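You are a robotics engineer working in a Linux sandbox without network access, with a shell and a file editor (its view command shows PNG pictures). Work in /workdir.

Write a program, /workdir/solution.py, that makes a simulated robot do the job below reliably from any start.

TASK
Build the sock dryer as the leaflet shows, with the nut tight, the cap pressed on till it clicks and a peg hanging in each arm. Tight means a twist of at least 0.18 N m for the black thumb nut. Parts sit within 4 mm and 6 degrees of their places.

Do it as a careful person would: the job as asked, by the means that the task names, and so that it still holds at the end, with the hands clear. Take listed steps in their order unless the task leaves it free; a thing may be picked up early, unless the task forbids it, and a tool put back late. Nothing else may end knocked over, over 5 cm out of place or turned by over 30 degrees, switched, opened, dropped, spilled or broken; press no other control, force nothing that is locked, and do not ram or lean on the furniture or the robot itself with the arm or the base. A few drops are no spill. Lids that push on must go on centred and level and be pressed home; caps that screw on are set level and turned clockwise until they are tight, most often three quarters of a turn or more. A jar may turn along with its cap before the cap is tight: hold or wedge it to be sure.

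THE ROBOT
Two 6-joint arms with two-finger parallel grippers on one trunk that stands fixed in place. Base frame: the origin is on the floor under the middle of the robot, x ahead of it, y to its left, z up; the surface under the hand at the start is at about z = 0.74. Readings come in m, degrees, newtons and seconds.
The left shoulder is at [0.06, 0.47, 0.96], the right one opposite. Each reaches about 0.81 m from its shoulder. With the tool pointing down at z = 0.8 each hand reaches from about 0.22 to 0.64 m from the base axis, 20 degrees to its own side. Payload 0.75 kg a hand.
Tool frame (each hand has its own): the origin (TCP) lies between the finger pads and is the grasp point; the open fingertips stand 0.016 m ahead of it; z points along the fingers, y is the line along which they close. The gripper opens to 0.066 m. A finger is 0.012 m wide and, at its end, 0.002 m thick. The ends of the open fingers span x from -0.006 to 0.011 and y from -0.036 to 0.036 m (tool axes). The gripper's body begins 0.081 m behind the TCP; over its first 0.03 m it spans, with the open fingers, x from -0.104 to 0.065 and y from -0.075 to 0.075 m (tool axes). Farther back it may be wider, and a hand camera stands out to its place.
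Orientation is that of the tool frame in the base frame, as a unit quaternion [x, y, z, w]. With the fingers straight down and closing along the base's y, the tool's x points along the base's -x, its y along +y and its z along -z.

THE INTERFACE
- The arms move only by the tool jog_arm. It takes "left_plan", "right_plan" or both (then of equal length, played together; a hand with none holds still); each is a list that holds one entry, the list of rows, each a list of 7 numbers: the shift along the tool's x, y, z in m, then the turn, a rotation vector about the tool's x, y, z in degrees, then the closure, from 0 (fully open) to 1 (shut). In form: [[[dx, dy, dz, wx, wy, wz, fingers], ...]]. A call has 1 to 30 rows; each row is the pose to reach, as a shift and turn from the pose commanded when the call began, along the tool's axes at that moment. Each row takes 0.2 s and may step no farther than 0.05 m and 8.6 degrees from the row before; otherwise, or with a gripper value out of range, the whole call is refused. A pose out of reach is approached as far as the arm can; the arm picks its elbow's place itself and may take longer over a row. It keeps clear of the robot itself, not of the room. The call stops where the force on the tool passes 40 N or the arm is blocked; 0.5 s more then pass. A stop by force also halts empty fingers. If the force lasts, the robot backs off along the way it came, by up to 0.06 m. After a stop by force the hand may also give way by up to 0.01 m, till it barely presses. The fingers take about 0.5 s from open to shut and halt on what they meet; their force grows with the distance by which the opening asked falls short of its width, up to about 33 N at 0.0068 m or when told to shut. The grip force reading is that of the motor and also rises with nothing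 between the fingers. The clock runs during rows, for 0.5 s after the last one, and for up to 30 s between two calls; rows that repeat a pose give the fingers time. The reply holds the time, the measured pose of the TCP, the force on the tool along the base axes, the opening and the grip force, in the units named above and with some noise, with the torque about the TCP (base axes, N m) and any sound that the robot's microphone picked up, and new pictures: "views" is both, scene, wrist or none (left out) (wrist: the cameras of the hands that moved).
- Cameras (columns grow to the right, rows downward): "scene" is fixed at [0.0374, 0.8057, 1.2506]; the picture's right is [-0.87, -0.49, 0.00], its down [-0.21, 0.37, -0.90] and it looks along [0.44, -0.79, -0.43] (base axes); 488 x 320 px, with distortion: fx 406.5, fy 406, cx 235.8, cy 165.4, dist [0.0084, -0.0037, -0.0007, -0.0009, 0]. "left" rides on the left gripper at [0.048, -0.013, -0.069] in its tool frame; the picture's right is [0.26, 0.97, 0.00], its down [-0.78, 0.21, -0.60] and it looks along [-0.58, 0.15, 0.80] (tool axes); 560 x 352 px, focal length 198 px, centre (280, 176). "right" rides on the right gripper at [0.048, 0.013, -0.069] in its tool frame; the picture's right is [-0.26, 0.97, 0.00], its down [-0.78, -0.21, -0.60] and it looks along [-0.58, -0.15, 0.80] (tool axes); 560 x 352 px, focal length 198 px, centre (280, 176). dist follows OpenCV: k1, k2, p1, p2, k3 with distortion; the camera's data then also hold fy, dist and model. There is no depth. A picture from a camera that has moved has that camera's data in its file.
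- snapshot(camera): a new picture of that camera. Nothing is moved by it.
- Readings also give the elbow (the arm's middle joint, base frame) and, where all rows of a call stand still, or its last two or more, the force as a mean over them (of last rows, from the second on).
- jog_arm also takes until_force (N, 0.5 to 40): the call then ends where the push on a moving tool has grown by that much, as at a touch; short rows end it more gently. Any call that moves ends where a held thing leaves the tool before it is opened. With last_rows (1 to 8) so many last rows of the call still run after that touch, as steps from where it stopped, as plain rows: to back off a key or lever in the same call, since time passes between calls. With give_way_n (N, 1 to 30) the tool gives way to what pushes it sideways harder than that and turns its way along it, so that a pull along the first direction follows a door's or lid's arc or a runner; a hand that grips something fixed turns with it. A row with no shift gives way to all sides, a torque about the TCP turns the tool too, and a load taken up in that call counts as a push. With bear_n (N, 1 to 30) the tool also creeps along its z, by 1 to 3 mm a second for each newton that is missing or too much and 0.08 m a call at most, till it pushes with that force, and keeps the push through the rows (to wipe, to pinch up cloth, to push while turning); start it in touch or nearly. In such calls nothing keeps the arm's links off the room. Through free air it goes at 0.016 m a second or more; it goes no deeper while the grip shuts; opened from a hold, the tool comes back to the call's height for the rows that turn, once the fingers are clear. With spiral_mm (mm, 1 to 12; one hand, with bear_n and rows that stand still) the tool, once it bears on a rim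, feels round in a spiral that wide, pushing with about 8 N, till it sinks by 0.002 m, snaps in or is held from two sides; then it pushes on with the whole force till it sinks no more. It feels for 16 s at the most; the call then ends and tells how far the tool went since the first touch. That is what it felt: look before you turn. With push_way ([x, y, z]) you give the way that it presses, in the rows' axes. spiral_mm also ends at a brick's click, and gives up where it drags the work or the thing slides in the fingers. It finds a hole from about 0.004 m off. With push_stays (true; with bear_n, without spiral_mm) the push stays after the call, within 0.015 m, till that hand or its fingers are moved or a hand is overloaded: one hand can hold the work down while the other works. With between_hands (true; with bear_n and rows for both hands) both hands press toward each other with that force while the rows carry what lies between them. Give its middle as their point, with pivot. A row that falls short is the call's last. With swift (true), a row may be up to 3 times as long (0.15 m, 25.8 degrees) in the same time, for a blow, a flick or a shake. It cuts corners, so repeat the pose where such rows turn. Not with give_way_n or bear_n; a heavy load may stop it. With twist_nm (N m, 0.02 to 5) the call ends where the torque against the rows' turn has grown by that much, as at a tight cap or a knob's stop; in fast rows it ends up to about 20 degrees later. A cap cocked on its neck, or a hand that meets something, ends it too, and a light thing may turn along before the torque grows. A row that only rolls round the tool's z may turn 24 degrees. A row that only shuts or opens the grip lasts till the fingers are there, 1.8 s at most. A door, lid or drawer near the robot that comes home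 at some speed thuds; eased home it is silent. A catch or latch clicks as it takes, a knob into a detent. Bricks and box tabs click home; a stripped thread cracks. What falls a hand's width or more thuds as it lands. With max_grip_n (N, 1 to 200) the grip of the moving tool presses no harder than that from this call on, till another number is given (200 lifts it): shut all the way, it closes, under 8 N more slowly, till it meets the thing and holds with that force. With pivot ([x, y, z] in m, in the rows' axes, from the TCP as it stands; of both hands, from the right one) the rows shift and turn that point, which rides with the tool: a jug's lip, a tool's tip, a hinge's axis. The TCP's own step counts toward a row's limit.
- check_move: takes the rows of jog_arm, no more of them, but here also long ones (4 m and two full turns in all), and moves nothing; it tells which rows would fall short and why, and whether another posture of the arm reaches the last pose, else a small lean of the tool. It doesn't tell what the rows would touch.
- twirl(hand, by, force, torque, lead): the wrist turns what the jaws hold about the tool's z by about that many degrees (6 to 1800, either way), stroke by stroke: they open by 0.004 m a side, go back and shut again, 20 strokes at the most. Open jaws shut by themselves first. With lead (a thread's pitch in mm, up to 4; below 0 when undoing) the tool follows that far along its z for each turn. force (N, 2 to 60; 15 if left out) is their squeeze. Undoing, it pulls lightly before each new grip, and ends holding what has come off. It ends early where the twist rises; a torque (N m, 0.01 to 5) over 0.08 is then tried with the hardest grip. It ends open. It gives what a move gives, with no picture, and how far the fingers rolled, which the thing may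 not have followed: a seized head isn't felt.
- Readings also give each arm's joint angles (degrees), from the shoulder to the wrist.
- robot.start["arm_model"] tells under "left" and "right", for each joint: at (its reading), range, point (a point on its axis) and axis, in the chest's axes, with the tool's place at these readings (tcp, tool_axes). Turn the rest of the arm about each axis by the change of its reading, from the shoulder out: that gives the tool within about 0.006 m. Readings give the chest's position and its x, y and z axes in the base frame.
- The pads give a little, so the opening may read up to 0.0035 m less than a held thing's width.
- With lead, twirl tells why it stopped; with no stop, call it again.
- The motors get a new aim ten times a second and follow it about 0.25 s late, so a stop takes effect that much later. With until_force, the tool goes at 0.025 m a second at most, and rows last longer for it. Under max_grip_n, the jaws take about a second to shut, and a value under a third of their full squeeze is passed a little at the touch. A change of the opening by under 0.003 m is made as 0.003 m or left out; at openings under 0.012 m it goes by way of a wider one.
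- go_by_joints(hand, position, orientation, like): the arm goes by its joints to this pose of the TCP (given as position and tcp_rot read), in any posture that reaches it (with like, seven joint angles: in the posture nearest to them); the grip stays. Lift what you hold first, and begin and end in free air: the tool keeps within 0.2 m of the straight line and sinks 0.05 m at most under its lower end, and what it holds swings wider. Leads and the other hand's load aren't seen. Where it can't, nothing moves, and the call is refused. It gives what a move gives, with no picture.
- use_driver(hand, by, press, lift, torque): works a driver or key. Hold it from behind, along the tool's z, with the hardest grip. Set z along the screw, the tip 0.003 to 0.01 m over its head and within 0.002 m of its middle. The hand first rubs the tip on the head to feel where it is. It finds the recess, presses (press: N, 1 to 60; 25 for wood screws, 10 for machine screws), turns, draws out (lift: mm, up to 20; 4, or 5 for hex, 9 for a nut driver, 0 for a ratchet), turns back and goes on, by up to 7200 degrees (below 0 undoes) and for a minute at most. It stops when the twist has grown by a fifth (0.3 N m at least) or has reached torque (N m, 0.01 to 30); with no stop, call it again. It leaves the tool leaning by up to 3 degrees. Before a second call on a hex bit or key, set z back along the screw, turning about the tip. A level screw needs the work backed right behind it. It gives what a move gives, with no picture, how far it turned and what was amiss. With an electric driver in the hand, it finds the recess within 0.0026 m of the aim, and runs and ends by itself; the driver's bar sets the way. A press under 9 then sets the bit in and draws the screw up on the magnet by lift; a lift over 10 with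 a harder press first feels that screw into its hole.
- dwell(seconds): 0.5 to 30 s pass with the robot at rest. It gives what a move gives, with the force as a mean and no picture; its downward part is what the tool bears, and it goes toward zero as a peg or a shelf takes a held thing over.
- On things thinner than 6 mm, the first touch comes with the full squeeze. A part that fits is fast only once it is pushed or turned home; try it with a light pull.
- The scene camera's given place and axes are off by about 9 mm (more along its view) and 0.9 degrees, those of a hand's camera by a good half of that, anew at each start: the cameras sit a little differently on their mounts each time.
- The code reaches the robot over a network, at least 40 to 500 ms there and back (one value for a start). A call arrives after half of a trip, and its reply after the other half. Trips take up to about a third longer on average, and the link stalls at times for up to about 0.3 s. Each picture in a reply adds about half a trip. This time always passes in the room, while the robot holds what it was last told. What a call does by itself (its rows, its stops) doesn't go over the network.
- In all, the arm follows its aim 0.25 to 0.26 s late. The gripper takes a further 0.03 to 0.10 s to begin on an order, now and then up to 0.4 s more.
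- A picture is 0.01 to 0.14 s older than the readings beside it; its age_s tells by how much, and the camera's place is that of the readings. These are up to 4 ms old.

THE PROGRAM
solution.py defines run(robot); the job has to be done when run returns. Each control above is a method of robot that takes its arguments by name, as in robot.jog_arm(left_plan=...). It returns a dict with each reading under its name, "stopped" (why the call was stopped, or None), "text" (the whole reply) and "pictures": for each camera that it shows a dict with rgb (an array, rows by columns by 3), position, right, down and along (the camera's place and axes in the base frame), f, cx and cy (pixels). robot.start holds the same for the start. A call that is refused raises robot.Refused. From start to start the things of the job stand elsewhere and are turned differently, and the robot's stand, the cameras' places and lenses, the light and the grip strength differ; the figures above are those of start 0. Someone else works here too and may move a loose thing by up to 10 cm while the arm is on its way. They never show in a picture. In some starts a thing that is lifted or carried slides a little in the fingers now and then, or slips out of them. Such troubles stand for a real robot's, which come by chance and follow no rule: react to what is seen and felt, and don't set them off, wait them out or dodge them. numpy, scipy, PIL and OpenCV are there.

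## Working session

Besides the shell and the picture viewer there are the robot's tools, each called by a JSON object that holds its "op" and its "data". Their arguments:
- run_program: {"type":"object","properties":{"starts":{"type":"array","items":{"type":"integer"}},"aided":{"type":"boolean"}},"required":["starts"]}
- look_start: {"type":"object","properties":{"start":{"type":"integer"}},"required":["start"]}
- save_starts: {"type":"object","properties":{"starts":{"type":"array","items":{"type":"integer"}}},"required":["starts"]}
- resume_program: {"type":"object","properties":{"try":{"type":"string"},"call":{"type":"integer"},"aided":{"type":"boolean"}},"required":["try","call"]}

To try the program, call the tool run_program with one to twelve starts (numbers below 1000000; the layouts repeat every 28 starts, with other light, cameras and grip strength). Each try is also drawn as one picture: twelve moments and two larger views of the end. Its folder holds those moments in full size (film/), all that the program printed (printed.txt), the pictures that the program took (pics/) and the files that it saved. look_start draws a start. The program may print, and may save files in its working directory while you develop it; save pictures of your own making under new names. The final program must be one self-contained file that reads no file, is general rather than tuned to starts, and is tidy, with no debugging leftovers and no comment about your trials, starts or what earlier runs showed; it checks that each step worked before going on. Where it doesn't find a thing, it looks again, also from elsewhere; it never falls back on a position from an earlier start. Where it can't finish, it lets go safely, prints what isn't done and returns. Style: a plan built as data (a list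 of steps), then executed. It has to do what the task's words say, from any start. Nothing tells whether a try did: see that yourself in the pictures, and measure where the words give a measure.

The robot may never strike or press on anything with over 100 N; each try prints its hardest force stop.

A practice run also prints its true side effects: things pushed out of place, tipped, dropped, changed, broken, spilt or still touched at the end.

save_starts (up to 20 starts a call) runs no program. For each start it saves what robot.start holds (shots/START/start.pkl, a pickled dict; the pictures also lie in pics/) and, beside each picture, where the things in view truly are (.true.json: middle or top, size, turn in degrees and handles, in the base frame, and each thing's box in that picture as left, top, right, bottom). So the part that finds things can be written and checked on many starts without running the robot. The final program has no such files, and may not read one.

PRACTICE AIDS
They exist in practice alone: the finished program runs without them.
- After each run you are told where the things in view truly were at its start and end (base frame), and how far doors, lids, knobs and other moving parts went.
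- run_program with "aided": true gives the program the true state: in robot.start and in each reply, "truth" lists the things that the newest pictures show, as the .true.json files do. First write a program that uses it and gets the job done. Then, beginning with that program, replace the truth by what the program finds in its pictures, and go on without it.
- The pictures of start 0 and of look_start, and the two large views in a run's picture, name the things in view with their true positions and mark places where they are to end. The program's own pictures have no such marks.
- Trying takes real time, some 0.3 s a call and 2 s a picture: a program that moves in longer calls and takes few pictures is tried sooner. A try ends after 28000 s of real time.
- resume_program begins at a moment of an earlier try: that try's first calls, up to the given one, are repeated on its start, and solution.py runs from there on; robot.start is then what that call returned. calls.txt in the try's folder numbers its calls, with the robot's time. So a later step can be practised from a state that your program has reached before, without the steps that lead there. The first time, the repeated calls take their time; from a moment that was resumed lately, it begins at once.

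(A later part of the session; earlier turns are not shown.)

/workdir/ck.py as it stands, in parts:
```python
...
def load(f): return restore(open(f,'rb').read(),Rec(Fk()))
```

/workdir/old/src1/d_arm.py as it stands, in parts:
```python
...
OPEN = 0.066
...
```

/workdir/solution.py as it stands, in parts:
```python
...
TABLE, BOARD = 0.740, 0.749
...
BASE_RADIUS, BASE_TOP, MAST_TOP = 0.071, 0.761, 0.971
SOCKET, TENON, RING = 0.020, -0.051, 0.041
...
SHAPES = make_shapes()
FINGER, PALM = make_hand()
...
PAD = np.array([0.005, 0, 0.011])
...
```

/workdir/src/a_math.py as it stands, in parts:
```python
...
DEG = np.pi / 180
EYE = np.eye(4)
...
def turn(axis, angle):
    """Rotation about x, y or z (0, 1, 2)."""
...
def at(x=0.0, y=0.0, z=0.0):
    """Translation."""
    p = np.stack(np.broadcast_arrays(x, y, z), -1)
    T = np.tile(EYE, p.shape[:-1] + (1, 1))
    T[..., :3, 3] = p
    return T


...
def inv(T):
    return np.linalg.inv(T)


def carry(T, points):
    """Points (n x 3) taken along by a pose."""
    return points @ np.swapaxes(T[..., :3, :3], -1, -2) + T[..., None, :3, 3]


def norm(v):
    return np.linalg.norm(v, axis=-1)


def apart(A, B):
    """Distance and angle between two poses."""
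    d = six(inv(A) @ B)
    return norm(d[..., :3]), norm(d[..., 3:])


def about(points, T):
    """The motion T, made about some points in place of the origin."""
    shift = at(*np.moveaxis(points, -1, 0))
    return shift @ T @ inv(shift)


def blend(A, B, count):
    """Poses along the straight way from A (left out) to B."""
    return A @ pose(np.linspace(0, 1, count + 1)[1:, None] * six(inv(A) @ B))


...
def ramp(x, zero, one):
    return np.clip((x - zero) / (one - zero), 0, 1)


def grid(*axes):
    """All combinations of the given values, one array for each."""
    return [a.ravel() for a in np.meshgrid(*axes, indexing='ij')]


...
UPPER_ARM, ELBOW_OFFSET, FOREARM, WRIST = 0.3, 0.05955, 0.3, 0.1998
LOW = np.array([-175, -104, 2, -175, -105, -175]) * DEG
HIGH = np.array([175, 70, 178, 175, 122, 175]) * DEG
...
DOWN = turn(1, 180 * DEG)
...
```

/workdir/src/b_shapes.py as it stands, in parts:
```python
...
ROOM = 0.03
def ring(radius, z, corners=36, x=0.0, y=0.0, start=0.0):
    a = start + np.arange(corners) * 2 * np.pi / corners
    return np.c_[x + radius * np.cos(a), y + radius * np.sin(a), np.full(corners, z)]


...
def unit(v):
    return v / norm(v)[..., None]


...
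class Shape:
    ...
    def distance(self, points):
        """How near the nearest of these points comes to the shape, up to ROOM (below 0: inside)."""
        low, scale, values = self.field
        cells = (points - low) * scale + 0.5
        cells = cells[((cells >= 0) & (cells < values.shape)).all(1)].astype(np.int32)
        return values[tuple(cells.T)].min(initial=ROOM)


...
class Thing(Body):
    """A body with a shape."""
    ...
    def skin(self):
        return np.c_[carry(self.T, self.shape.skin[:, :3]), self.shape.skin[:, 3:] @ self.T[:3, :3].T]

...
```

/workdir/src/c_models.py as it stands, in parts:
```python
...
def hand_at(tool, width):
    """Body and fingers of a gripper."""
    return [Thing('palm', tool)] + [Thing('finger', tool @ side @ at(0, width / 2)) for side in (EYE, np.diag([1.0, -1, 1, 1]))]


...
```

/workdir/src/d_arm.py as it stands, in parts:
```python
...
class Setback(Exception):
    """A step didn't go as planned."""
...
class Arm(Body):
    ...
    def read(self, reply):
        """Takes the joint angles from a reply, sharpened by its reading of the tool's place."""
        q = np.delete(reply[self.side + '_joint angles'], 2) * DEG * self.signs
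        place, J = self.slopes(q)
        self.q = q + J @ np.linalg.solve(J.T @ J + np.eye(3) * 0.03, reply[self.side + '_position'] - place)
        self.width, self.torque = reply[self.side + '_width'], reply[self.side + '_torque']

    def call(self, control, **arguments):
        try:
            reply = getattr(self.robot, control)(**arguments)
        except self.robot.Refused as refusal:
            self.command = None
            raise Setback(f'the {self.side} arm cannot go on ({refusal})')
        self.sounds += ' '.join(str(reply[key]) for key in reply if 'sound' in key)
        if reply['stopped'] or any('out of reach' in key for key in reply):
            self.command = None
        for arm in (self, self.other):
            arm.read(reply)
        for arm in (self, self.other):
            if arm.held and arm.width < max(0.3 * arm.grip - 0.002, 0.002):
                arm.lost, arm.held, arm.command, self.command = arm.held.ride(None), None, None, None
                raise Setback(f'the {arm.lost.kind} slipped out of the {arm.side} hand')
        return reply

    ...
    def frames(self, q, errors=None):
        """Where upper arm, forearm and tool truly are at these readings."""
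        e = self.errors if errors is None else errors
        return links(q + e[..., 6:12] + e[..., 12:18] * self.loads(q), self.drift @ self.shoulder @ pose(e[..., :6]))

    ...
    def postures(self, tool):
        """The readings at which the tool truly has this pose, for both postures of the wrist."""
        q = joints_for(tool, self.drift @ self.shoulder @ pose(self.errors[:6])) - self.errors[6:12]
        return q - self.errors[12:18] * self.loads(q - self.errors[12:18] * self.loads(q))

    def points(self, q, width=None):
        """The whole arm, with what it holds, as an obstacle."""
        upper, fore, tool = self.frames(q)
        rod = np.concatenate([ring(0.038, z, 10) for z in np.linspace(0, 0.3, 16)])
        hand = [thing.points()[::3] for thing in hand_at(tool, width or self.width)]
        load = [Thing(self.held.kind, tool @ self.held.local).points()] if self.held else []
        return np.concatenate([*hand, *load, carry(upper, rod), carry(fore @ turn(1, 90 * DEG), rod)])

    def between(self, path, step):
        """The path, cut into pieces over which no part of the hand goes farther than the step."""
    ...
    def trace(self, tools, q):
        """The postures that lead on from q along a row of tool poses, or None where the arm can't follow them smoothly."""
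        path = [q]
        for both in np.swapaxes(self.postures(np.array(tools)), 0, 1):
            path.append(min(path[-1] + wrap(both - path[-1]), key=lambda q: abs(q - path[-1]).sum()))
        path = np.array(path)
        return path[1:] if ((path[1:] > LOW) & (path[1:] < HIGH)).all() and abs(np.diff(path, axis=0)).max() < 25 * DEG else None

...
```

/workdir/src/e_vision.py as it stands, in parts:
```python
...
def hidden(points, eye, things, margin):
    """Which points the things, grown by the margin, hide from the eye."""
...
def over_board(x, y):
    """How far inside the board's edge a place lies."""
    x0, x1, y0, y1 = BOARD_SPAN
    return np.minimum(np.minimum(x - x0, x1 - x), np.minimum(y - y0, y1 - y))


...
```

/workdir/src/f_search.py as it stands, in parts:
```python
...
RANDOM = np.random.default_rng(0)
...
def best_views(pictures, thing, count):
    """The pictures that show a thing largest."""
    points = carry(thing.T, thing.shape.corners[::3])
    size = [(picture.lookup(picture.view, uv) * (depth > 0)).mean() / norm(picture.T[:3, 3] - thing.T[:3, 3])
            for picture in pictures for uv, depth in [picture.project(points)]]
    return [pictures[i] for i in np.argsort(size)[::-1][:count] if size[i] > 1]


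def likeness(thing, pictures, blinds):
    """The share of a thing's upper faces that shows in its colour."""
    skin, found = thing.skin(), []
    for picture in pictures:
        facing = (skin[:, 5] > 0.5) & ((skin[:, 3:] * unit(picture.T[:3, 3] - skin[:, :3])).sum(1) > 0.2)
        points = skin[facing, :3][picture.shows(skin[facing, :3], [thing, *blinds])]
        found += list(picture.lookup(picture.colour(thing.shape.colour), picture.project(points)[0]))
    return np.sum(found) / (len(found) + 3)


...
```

```bash
cd /workdir && python3 - <<'E'
def sub(f,a,b):
    s=open(f).read(); assert s.count(a)==1,(f,a,s.count(a)); open(f,'w').write(s.replace(a,b))
f='src/f_search.py'
sub(f,"norm(picture.T[:3, 3] - thing.T[:3, 3])","norm(picture.place - thing.place)")
sub(f,"unit(picture.T[:3, 3] - skin[:, :3])","unit(picture.place - skin[:, :3])")
f='src/d_arm.py'
sub(f,"""            if arm.held and arm.width < max(0.3 * arm.grip - 0.002, 0.002):
""","""            if arm.held and (arm.width < max(0.3 * arm.grip - 0.002, 0.002) or arm is self and 'left the tool' in str(reply['stopped'])):
""")
E
cat > src/g_plan.py <<'E'


# ---------------------------------------------------------------- planning

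ROUND = turn(2, np.arange(0, 360, 10) * DEG)
EITHER_WAY = np.r_[ROUND, ROUND @ turn(0, np.pi)]
SYMMETRY = dict(dish=ROUND, sleeve=EITHER_WAY, hub=ROUND[::6], arm=ROUND[:1], disc=EITHER_WAY, nut=ROUND, cap=ROUND, peg=ROUND[::18])
HANDOVER_COST, PICK_LIFT = 3, 0.06
ALOFT = at(z=2)
Pick = namedtuple('Pick', 'part arm q aim grasp width passes')


def tool_at(place, heading, tilt, roll):
    """The tool with its pads at a place, tilted from straight down towards a heading (degrees)."""
    return place @ turn(2, heading * DEG) @ turn(1, -tilt * DEG) @ DOWN @ turn(2, roll * DEG) @ at(*-PAD)


def opening(width):
    return min(width + 0.016, OPEN)


def release_opening(width):
    return min(width + 0.009, OPEN)


def backed(tool, distance=0.05):
    """The tool drawn back from a grasp, along its fingers and a little upwards."""
    return tool @ at(*distance * unit(np.array([0.3 * tool[2, 0], 0, -1])))


@cache
def grasps(kind):
    """The ways to hold a part: the tool's pose in the part's frame, the width held, and a cost."""
    def family(width, cost, xs, zs, headings, tilts, frame=EYE):
        x, z, heading, tilt, roll = grid(xs, zs, headings, tilts, [0, 180])
        return tool_at(at(x, 0, z) @ frame, heading, tilt, roll), np.full(len(x), width), cost(x, z, abs(tilt)) + 0 * x

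    upper, every = np.arange(0, 91, 10), np.arange(0, 181, 10)
    if kind == 'arm':
        sets = [family(0.0092, lambda x, z, tilt: 12 * (x + 0.04) + tilt / 150, [-0.04, -0.02, 0, 0.015], [0.01], [0], np.arange(-165, 181, 15)),
                family(0.0264, lambda x, z, tilt: 2, [RING], [0.011], [*range(45, 136, 15), 180, *range(225, 316, 15)], np.arange(15, 76, 15)),
                *[family(0.0129, lambda x, z, tilt: 10 * (x + 0.04) + tilt / 150, [-0.025, -0.005, 0.015], [0.0096], [0], np.arange(-60, 61, 15),
                         turn(0, side * DEG)) for side in (90, -90)]]
    elif kind == 'peg':
        sets = [family(0.022, lambda x, z, tilt: tilt / 200, [0], [0.024], np.arange(0, 180, 30), np.arange(0, 106, 15)),
                family(0.0072, lambda x, z, tilt: 0.5, [0], [0.009, 0.004], [0], np.arange(60, 136, 15))]
    else:
        width, middle, heights, headings, tilts = dict(
            dish=(0.0254, 0.008, [0.008, 0.014], [0], every), sleeve=(0.026, 0, [-0.01, 0, 0.008, 0.014], [0], upper),
            hub=(0.058, 0, [0, 0.006], [0, 15, 30, 45], every), disc=(0.0542, 0, [0.0015, 0.003, 0.0045], [0], upper),
            nut=(0.0312, 0.003, [0.003, 0.005], [0], every), cap=(0.017, -0.002, [-0.002, 0.001], [0], every))[kind]
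        sets = [family(width, lambda x, z, tilt: abs(z - middle) / np.ptp(SHAPES[kind].corners[:, 2]) * 2 + tilt / 200, [0], heights, headings, tilts)]
    tools, widths, costs = map(np.concatenate, zip(*sets))
    part = Space(EYE, [Thing(kind, ALOFT).points()])
    clear = [part.hand_gap(ALOFT @ tool, width + 0.006) > 0.001 and part.hand_gap(ALOFT @ tool @ at(z=-0.015), opening(width)) > 0.002
             for tool, width in zip(tools, widths)]
    return tools[clear], widths[clear], costs[clear]


def cheapest(bounds, price, patience=10 ** 6):
    """The cheapest choice, given what each costs at least and a function that gives a choice's cost and result."""
    best = np.inf, None
    for index in zip(*np.unravel_index(np.argsort(bounds, axis=None)[:patience], np.shape(bounds))):
        if not bounds[index] < best[0] - 0.1:
            break
        best = min(best, price(*index), key=lambda choice: choice[0])
    return best


def ease(arm, tools):
    """The better posture for each tool pose, and how awkward it is."""
    q = np.nan_to_num(arm.postures(tools))
    margin = (np.minimum(q - LOW, HIGH - q) * [1, 4, 1, 1, 1, 1]).min(-1)
    cost = (2 * ramp(q[..., 2], 55 * DEG, 22 * DEG) ** 2 + 2 * ramp(abs(q[..., 4]), 28 * DEG, 8 * DEG) + ramp(margin, 25 * DEG, 5 * DEG)
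            + 0.1 * abs(q[..., 3]) + 0.03 * abs(q[..., 5]))
    over_table = (tools[..., 2, :3] @ PALM.corners.T).min(-1) + tools[..., 2, 3] > TABLE
    cost = np.where((margin > 5 * DEG) & (q[..., 2] > 22 * DEG) & (abs(q[..., 4]) > 8 * DEG) & over_table, cost, np.inf)
    return np.where((cost[0] <= cost[1])[..., None], q[0], q[1]), cost.min(0)


class Space:
    """Obstacles as points over the table."""

    def __init__(self, layout, points):
        self.layout, self.to_board, self.points = layout, inv(layout), np.concatenate(points).astype(np.float32)
        self.tall = self.points[self.points[:, 2] > 0.8][::3]

    def plus(self, *points):
        return Space(self.layout, [self.points, *points])

    def hand_gap(self, tool, width, load=None):
        """How far a hand, and a part that rides on it, stay from the obstacles. The fingertips may graze the table."""
        local = carry(inv(tool).astype(np.float32), self.points)
        local = local[(abs(local - np.float32([-0.01, 0, -0.07])) < np.float32([0.14, 0.14, 0.2])).all(1)]
        gaps = [PALM.distance(local) - 0.003, FINGER.distance(np.c_[local[:, 0], abs(local[:, 1]) - width / 2, local[:, 2]])]
        tips = FINGER.corners + [0, width / 2, -0.003]
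        corners = [tips, tips * [1, -1, 1], PALM.corners * 1.03]
        if load:
            gaps.append(load.shape.distance(carry(inv(load.local), local)))
            corners.append(carry(load.local, load.shape.corners))
        corners = carry(self.to_board @ tool, np.concatenate(corners))
        return min(*gaps, (corners[:, 2] - np.where(over_board(*corners.T[:2]) > -0.004, BOARD, TABLE)).min())

    def gap(self, arm, path, width, load=None, enough=0.0):
        """The least gap of hand and forearm along a path; ends early under enough."""
        least = ROOM
        for _, fore, tool in zip(*arm.frames(np.atleast_2d(path))):
            local = carry(inv(fore), self.tall)
            local[:, 0] -= np.clip(local[:, 0], 0, FOREARM)
            least = min(least, self.hand_gap(tool, width, load), norm(local).min(initial=1) - 0.05)
            if least < enough:
                break
        return least

    def stroke(self, arm, q, tools, width):
        """What it costs to take the tool from a posture through some poses (inf: it can't be done)."""
        line = [arm.tool(q)]
        if self.hand_gap(line[0], width) < 0.001:
            return np.inf
        for T in tools:
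            line += list(blend(line[-1], T, int(apart(line[-1], T)[0] / 0.015) + 1))
        costs = ease(arm, np.array(line))[1]
        if costs.max() == np.inf or (path := arm.trace(line, q)) is None:
            return np.inf
        gap = self.gap(arm, path, width, enough=0.001)
        return costs.max() - costs[0] + 1.5 * ramp(gap, 0.007, 0.001) ** 2 if gap >= 0.001 else np.inf

    def route(self, arm, goal):
        """Postures that lead the arm to a goal, clear of everything and with its load over the table."""
        ends = [min(self.gap(arm, q, arm.width, arm.held, -1) - 0.002, 0.02) for q in (arm.q, goal)]
        front = min(max(0.2, self.layout[0, 3] - 0.2 if arm.held else 0), arm.place[0], arm.tool(goal)[0, 3]) - 0.01

        @cache
        def free(a, b):
            path = arm.between([stops[a], stops[b]], 0.015)
            tools = arm.tool(path)
            near = [ends[k] + 0.25 * np.maximum(apart(tools, arm.tool(stops[k]))[0] - 0.03, 0) for k in (0, 1)]
            needs = np.minimum(np.minimum(*near), 0.02)
            return tools[:, 0, 3].min() > front and all(self.gap(arm, path[i], arm.width, arm.held) >= needs[i] for i in RANDOM.permutation(len(path)))

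        stops = [arm.q, goal] + [q - [0, lift, 0, 0, 0, 0] for q in (arm.q, goal) for lift in (8 * DEG, 20 * DEG)]
        stops += [path[-1] for q in (arm.q, goal) if (path := arm.trace(blend(arm.tool(q), backed(arm.tool(q), 0.08), 5), q)) is not None]
        for spread in np.linspace(0.1, 0.7, 80):
            q = arm.q + (goal - arm.q) * RANDOM.random() + RANDOM.normal(size=6) * spread * [0.6, 0.5, 0.7, 1, 1, 1] - [0, 0.2, 0, 0, 0, 0]
            q = np.clip(q, LOW + [0.1, 0.1, 0.4, 0.1, 0.1, 0.1], HIGH - 0.1)
            if arm.tool(q)[0, 3] > front and self.gap(arm, q, arm.width, arm.held) > 0.02:
                stops.append(q)
        lengths = norm((np.array(stops)[:, None] - stops) * [1, 1, 1, 0.4, 0.4, 0.2]) + 0.1
        while True:
            before, way = dijkstra(lengths, indices=0, return_predecessors=True)[1], [1]
            while way[-1] > 0:
                way.append(before[way[-1]])
            if way[-1] < 0:
                raise Setback(f'no free way for the {arm.side} arm')
            blocked = next((pair for pair in zip(way, way[1:]) if not free(*sorted(pair))), None)
            if not blocked:
                return [stops[i] for i in way[-2::-1]]
            lengths[blocked] = lengths[blocked[::-1]] = np.inf


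class Reach:
    """For each grasp (rows), the best of some tool poses (columns) for an arm to come to, open at and rise from."""

    def __init__(self, space, arm, tools, extra_costs, widths, openings, lift):
        self.space, self.arm, self.tools, self.widths, self.openings, self.lift = space, arm, tools, widths, openings, lift
        self.q, costs = ease(arm, tools)
        self.costs = costs + extra_costs
        self.bounds = self.costs.min(1)
        self.best = cache(lambda k: cheapest(self.costs[k], lambda s: self.price(k, s)))

    def price(self, k, s):
        q, tool = self.q[k, s], self.tools[k, s]
        cost = self.costs[k, s] + self.space.stroke(self.arm, q, [backed(tool)], self.openings[k])
        if cost < np.inf:
            cost += self.space.stroke(self.arm, q, [at(z=self.lift) @ tool], self.widths[k] + 0.008)
        return cost, s


def hand_points(tool, width):
    return np.concatenate([thing.points()[::2 if thing.kind == 'palm' else 1] for thing in hand_at(tool, width)])


def passing_cost(first, first_width, second, second_width):
    """How well two hands get along on one part (inf: they would touch)."""
    gap = ROOM
    for a, a_width, b, b_width in ((first, first_width, second, second_width), (second, second_width, first, first_width)):
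        if gap > 0.003:
            space = Space(EYE, [hand_points(ALOFT @ a, a_width)])
            gap = min(gap, *[space.hand_gap(ALOFT @ b @ at(z=-back), width) for back, width in ((0, b_width), (0, opening(b_width)), (0.025, opening(b_width)))])
    return HANDOVER_COST + 1.5 * ramp(gap, 0.012, 0.003) + ramp(first[:3, 2] @ second[:3, 2], 0, 0.8) if gap > 0.003 else np.inf


class Chooser:
    """Chooses the hands and grasps that bring a part to its seat, which it enters from some height (lift) above."""

    def __init__(self, space, arms, kind, seat, lift):
        self.space, self.arms, self.kind, self.lift = space, arms, kind, lift
        self.tools, self.widths, self.costs = grasps(kind)
        self.turns = SYMMETRY[kind][::max(1, len(SYMMETRY[kind]) // 12)]
        # A peg may face any way, and be let go a little above its seat.
        variants = np.concatenate([at(z=z) @ ROUND[::2] for z in (0, 0.006, 0.014, 0.02)]) if kind == 'peg' else SYMMETRY[kind]
        self.goals, self.goal_costs = seat @ variants, 40 * variants[:, 2, 3]
        self.ends = cache(lambda arm: self.reach_goals(arm, self.tools, self.widths))

    def reach_goals(self, arm, tools, widths):
        return Reach(self.space, arm, self.goals @ tools[:, None], self.goal_costs, widths, [*map(release_opening, widths)], self.lift)

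    def reach_part(self, arm, part):
        """A part that lies flat may be taken askew: it turns as the fingers shut."""
        lies = self.kind == 'arm' or abs(part.T[2, 2]) < 0.9
        skews = np.array([0, -15, 15, -30, 30] if lies else [0])
        index, skew = grid(np.arange(len(SYMMETRY[self.kind]))[::3 if lies and self.kind != 'peg' else 1], skews)
        holds = SYMMETRY[self.kind][index] @ self.tools[:, None]
        tools = about((part.T @ holds @ [*PAD, 1])[..., :3], turn(2, skew * DEG)) @ part.T @ holds
        return holds, Reach(self.space, arm, tools, abs(skew) / 12, self.widths, [*map(opening, self.widths)], PICK_LIFT)

    def end(self, arm, k):
        return self.ends(arm).best(k)[0] + self.costs[k]

    @cache
    def least_end(self, arm):
        return cheapest(self.ends(arm).bounds + self.costs, lambda k: (self.end(arm, k), k))[0]

    def onward(self, arm, grasp, width, passes):
        """Cost and choice of the other hand's grasp, for a part to be passed on once or twice."""
        tools = self.turns[None] @ self.tools[:, None]
        facing = HANDOVER_COST + ramp(tools[..., :3, 2] @ grasp[:3, 2], 0, 0.8)
        facing[norm(tools[..., :3, 3] - 0.02 * tools[..., :3, 2] - grasp[:3, 3] + 0.02 * grasp[:3, 2]) < 0.03] = np.inf
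        if passes == 1:
            rest, bounds = lambda k, s: self.end(arm.other, k), self.ends(arm.other).bounds + self.costs
        else:
            rest = lambda k, s: self.onward(arm.other, tools[k, s], self.widths[k], 1)[0] + self.costs[k] / 2
            bounds = self.costs / 2 + HANDOVER_COST + self.least_end(arm) + 0.5

        def price(k, s):
            if passes == 1 and rest(k, s) == np.inf:
                return np.inf, None
            cost = passing_cost(grasp, width, tools[k, s], self.widths[k])
            return cost + (rest(k, s) if cost < np.inf else 0), (tools[k, s], self.widths[k])
        return cheapest(facing + bounds[:, None], price, 12 if passes == 2 else 10 ** 6)

    def from_table(self, parts):
        """The best pick among some parts, or None."""
        starts = [(part, arm, *self.reach_part(arm, part)) for part in parts for arm in self.arms]
        bounds = [[reach.bounds + rest for rest in (self.ends(arm).bounds + self.costs, self.costs / 2 + HANDOVER_COST + self.least_end(arm.other) + 0.5,
                                                    self.costs / 2 + 2 * HANDOVER_COST + self.least_end(arm) + 1)] for _, arm, _, reach in starts]

        def price(i, passes, k):
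            part, arm, holds, reach = starts[i]
            cost, s = reach.best(k)
            if cost == np.inf:
                return cost, None
            cost += self.onward(arm, self.tools[k], self.widths[k], passes)[0] + self.costs[k] / 2 if passes else self.end(arm, k)
            return cost, Pick(part, arm, reach.q[k, s], inv(part.T) @ reach.tools[k, s], holds[k, s], self.widths[k], passes)
        return cheapest(np.array(bounds), price)[1]

    def from_hand(self, arm):
        """Posture and goal for putting the held part in place with the present grasp, or None."""
        reach = self.reach_goals(arm, inv(arm.held.local)[None], [arm.grip])
        s = reach.best(0)[1]
        return None if s is None else (reach.q[0, s], self.goals[s])


def meeting(space, giver, grasp, width):
    """Postures at which one hand offers its part and the other takes it with a grasp, low over the table and with the cameras looking down."""
    count, taker = 8000, giver.other
    poses = space.layout @ at(*RANDOM.uniform([-0.19, -0.25, 0.84], [0, 0.3, 1.1], (count, 3)).T)
    poses[:, :3, :3] = Rotation.random(count, random_state=RANDOM).as_matrix()
    tools = poses @ inv(giver.held.local), poses @ grasp
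    (first, first_cost), (second, second_cost) = ease(giver, tools[0]), ease(taker, tools[1])
    costs = first_cost + second_cost + 4 * poses[:, 2, 3] + (tools[0] @ giver.mount)[:, 2, 2] / 2 + (tools[1] @ taker.mount)[:, 2, 2]

    def price(i):
        cost = costs[i]
        for arm, q, wide in ((giver, first[i], giver.grip), (taker, second[i], width)):
            if min(space.gap(arm, q, OPEN, arm.held), arm.tool(q)[0, 3] - 0.2) < 0.022:
                return np.inf, None
            cost += space.stroke(arm, q, [arm.tool(q) @ at(z=-0.06)], OPEN)
        forearms = [carry(arm.frames(q)[1], np.linspace([0, 0, 0], [FOREARM, 0, 0], 8)) for arm, q in ((giver, first[i]), (taker, second[i]))]
        return cost if norm(forearms[0][:, None] - forearms[1]).min() > 0.16 else np.inf, (first[i], second[i])
    return cheapest(costs, price)[1]


def viewpoint(space, arm, spot, blinds, distance, elevation, unlike=()):
    """A posture from which the arm's camera sees a spot well, from another side than the given places; or None."""
    count = 6000
    heading, rise = RANDOM.uniform(0, 2 * np.pi, count), elevation * DEG + RANDOM.normal(size=count) * 12 * DEG
    away = distance * RANDOM.uniform(0.95, 1.6, count) ** 2
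    aim = turn(2, RANDOM.uniform(0, 2 * np.pi, count)) @ turn(1, RANDOM.uniform(-25, 25, count) * DEG) @ turn(0, RANDOM.uniform(-29, -20, count) * DEG)
    cameras = at(*spot) @ turn(2, heading) @ turn(1, -rise - np.pi / 2) @ at(z=-away) @ aim
    q, cost = ease(arm, cameras @ inv(arm.mount))
    cost = 0.5 * cost + 1.5 * away / distance + abs(rise - elevation * DEG) * 1.5 + 0.1 * abs(q - arm.q).sum(1) + 0.5 * cameras[:, 2, 2]
    for place in unlike:
        cost += 2 * (unit(cameras[:, :3, 3] - spot) @ unit(place - spot)) ** 2

    def price(i):
        if arm.tool(q[i])[0, 3] < 0.2 or space.gap(arm, q[i], OPEN) < 0.02:
            return np.inf, None
        return cost[i] + 4 * hidden(spot + ring(0.008, 0.002, 8), cameras[i, :3, 3], blinds, 0).mean(), q[i]
    return cheapest(cost, price, 1500)[1]


def swings(space, arm, nut):
    """Cost and choice (headings, tilt, roll) of a clockwise swing of the hand round the nut."""
    start, span, tilt, roll = grid(np.arange(0, 360, 10), [110, 90, 70, 50, 30], np.arange(20, 91, 10), [0, 180])
    headings = start[:, None] - span[:, None] * np.linspace(0, 1, 9)
    tools = tool_at(at(*nut), headings, tilt[:, None], roll[:, None])
    q, costs = ease(arm, tools)
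    costs = costs.max(1) + 150 / span + tilt / 50

    def price(i):
        path = arm.trace(tools[i], q[i, 0])
        if path is None or space.gap(arm, path, 0.046) < 0.003:
            return np.inf, None
        return costs[i] + space.stroke(arm, q[i, 0], [backed(tools[i, 0])], 0.046), (path, headings[i], tilt[i], roll[i])
    return cheapest(costs, price)


def bracing(space, arm, stand):
    """Cost and posture for pressing the shut fingers on the rim of the stand's base."""
    side, heading, tilt, roll = grid(np.arange(0, 360, 15), np.arange(0, 360, 15), np.arange(20, 66, 5), [0, 180])
    tools = tool_at(stand @ turn(2, side * DEG) @ at(0.061, 0, BASE_TOP + 0.014), heading - side, tilt, roll)
    tools[:, :3, 3] -= 0.005 * tools[:, :3, 2]
    q, costs = ease(arm, tools)
    costs += tilt / 40
    return cheapest(costs, lambda i: (costs[i] + space.stroke(arm, q[i], [backed(tools[i])], 0.004), q[i]))
E
python3 - <<'E'
import json,glob
for s in range(28):
    T=[t for f in glob.glob(f'/workdir/shots/{s}/pics/*.true.json') for t in json.load(open(f))['things'] if t['name']=='hanging peg']
    print(s,(round(T[0]['centre'][0]-.076,3),round(max(t['centre'][1] for t in T)+.175,3)),end='; ')
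E
```

```text
0 (0.485, -0.08); 1 (0.485, -0.08); 2 (0.485, -0.08); 3 (0.535, -0.03); 4 (0.485, -0.08); 5 (0.485, -0.03); 6 (0.485, -0.08); 7 (0.435, 0.02); 8 (0.485, -0.08); 9 (0.485, -0.08); 10 (0.535, 0.02); 11 (0.485, -0.13); 12 (0.485, 0.02); 13 (0.535, -0.027); 14 (0.485, -0.08); 15 (0.485, -0.08); 16 (0.485, -0.03); 17 (0.535, -0.08); 18 (0.485, -0.08); 19 (0.485, -0.127); 20 (0.485, -0.13); 21 (0.485, -0.03); 22 (0.535, 0.02); 23 (0.535, -0.13); 24 (0.435, 0.02); 25 (0.485, -0.08); 26 (0.585, 0.02); 27 (0.485, 0.02); 
```

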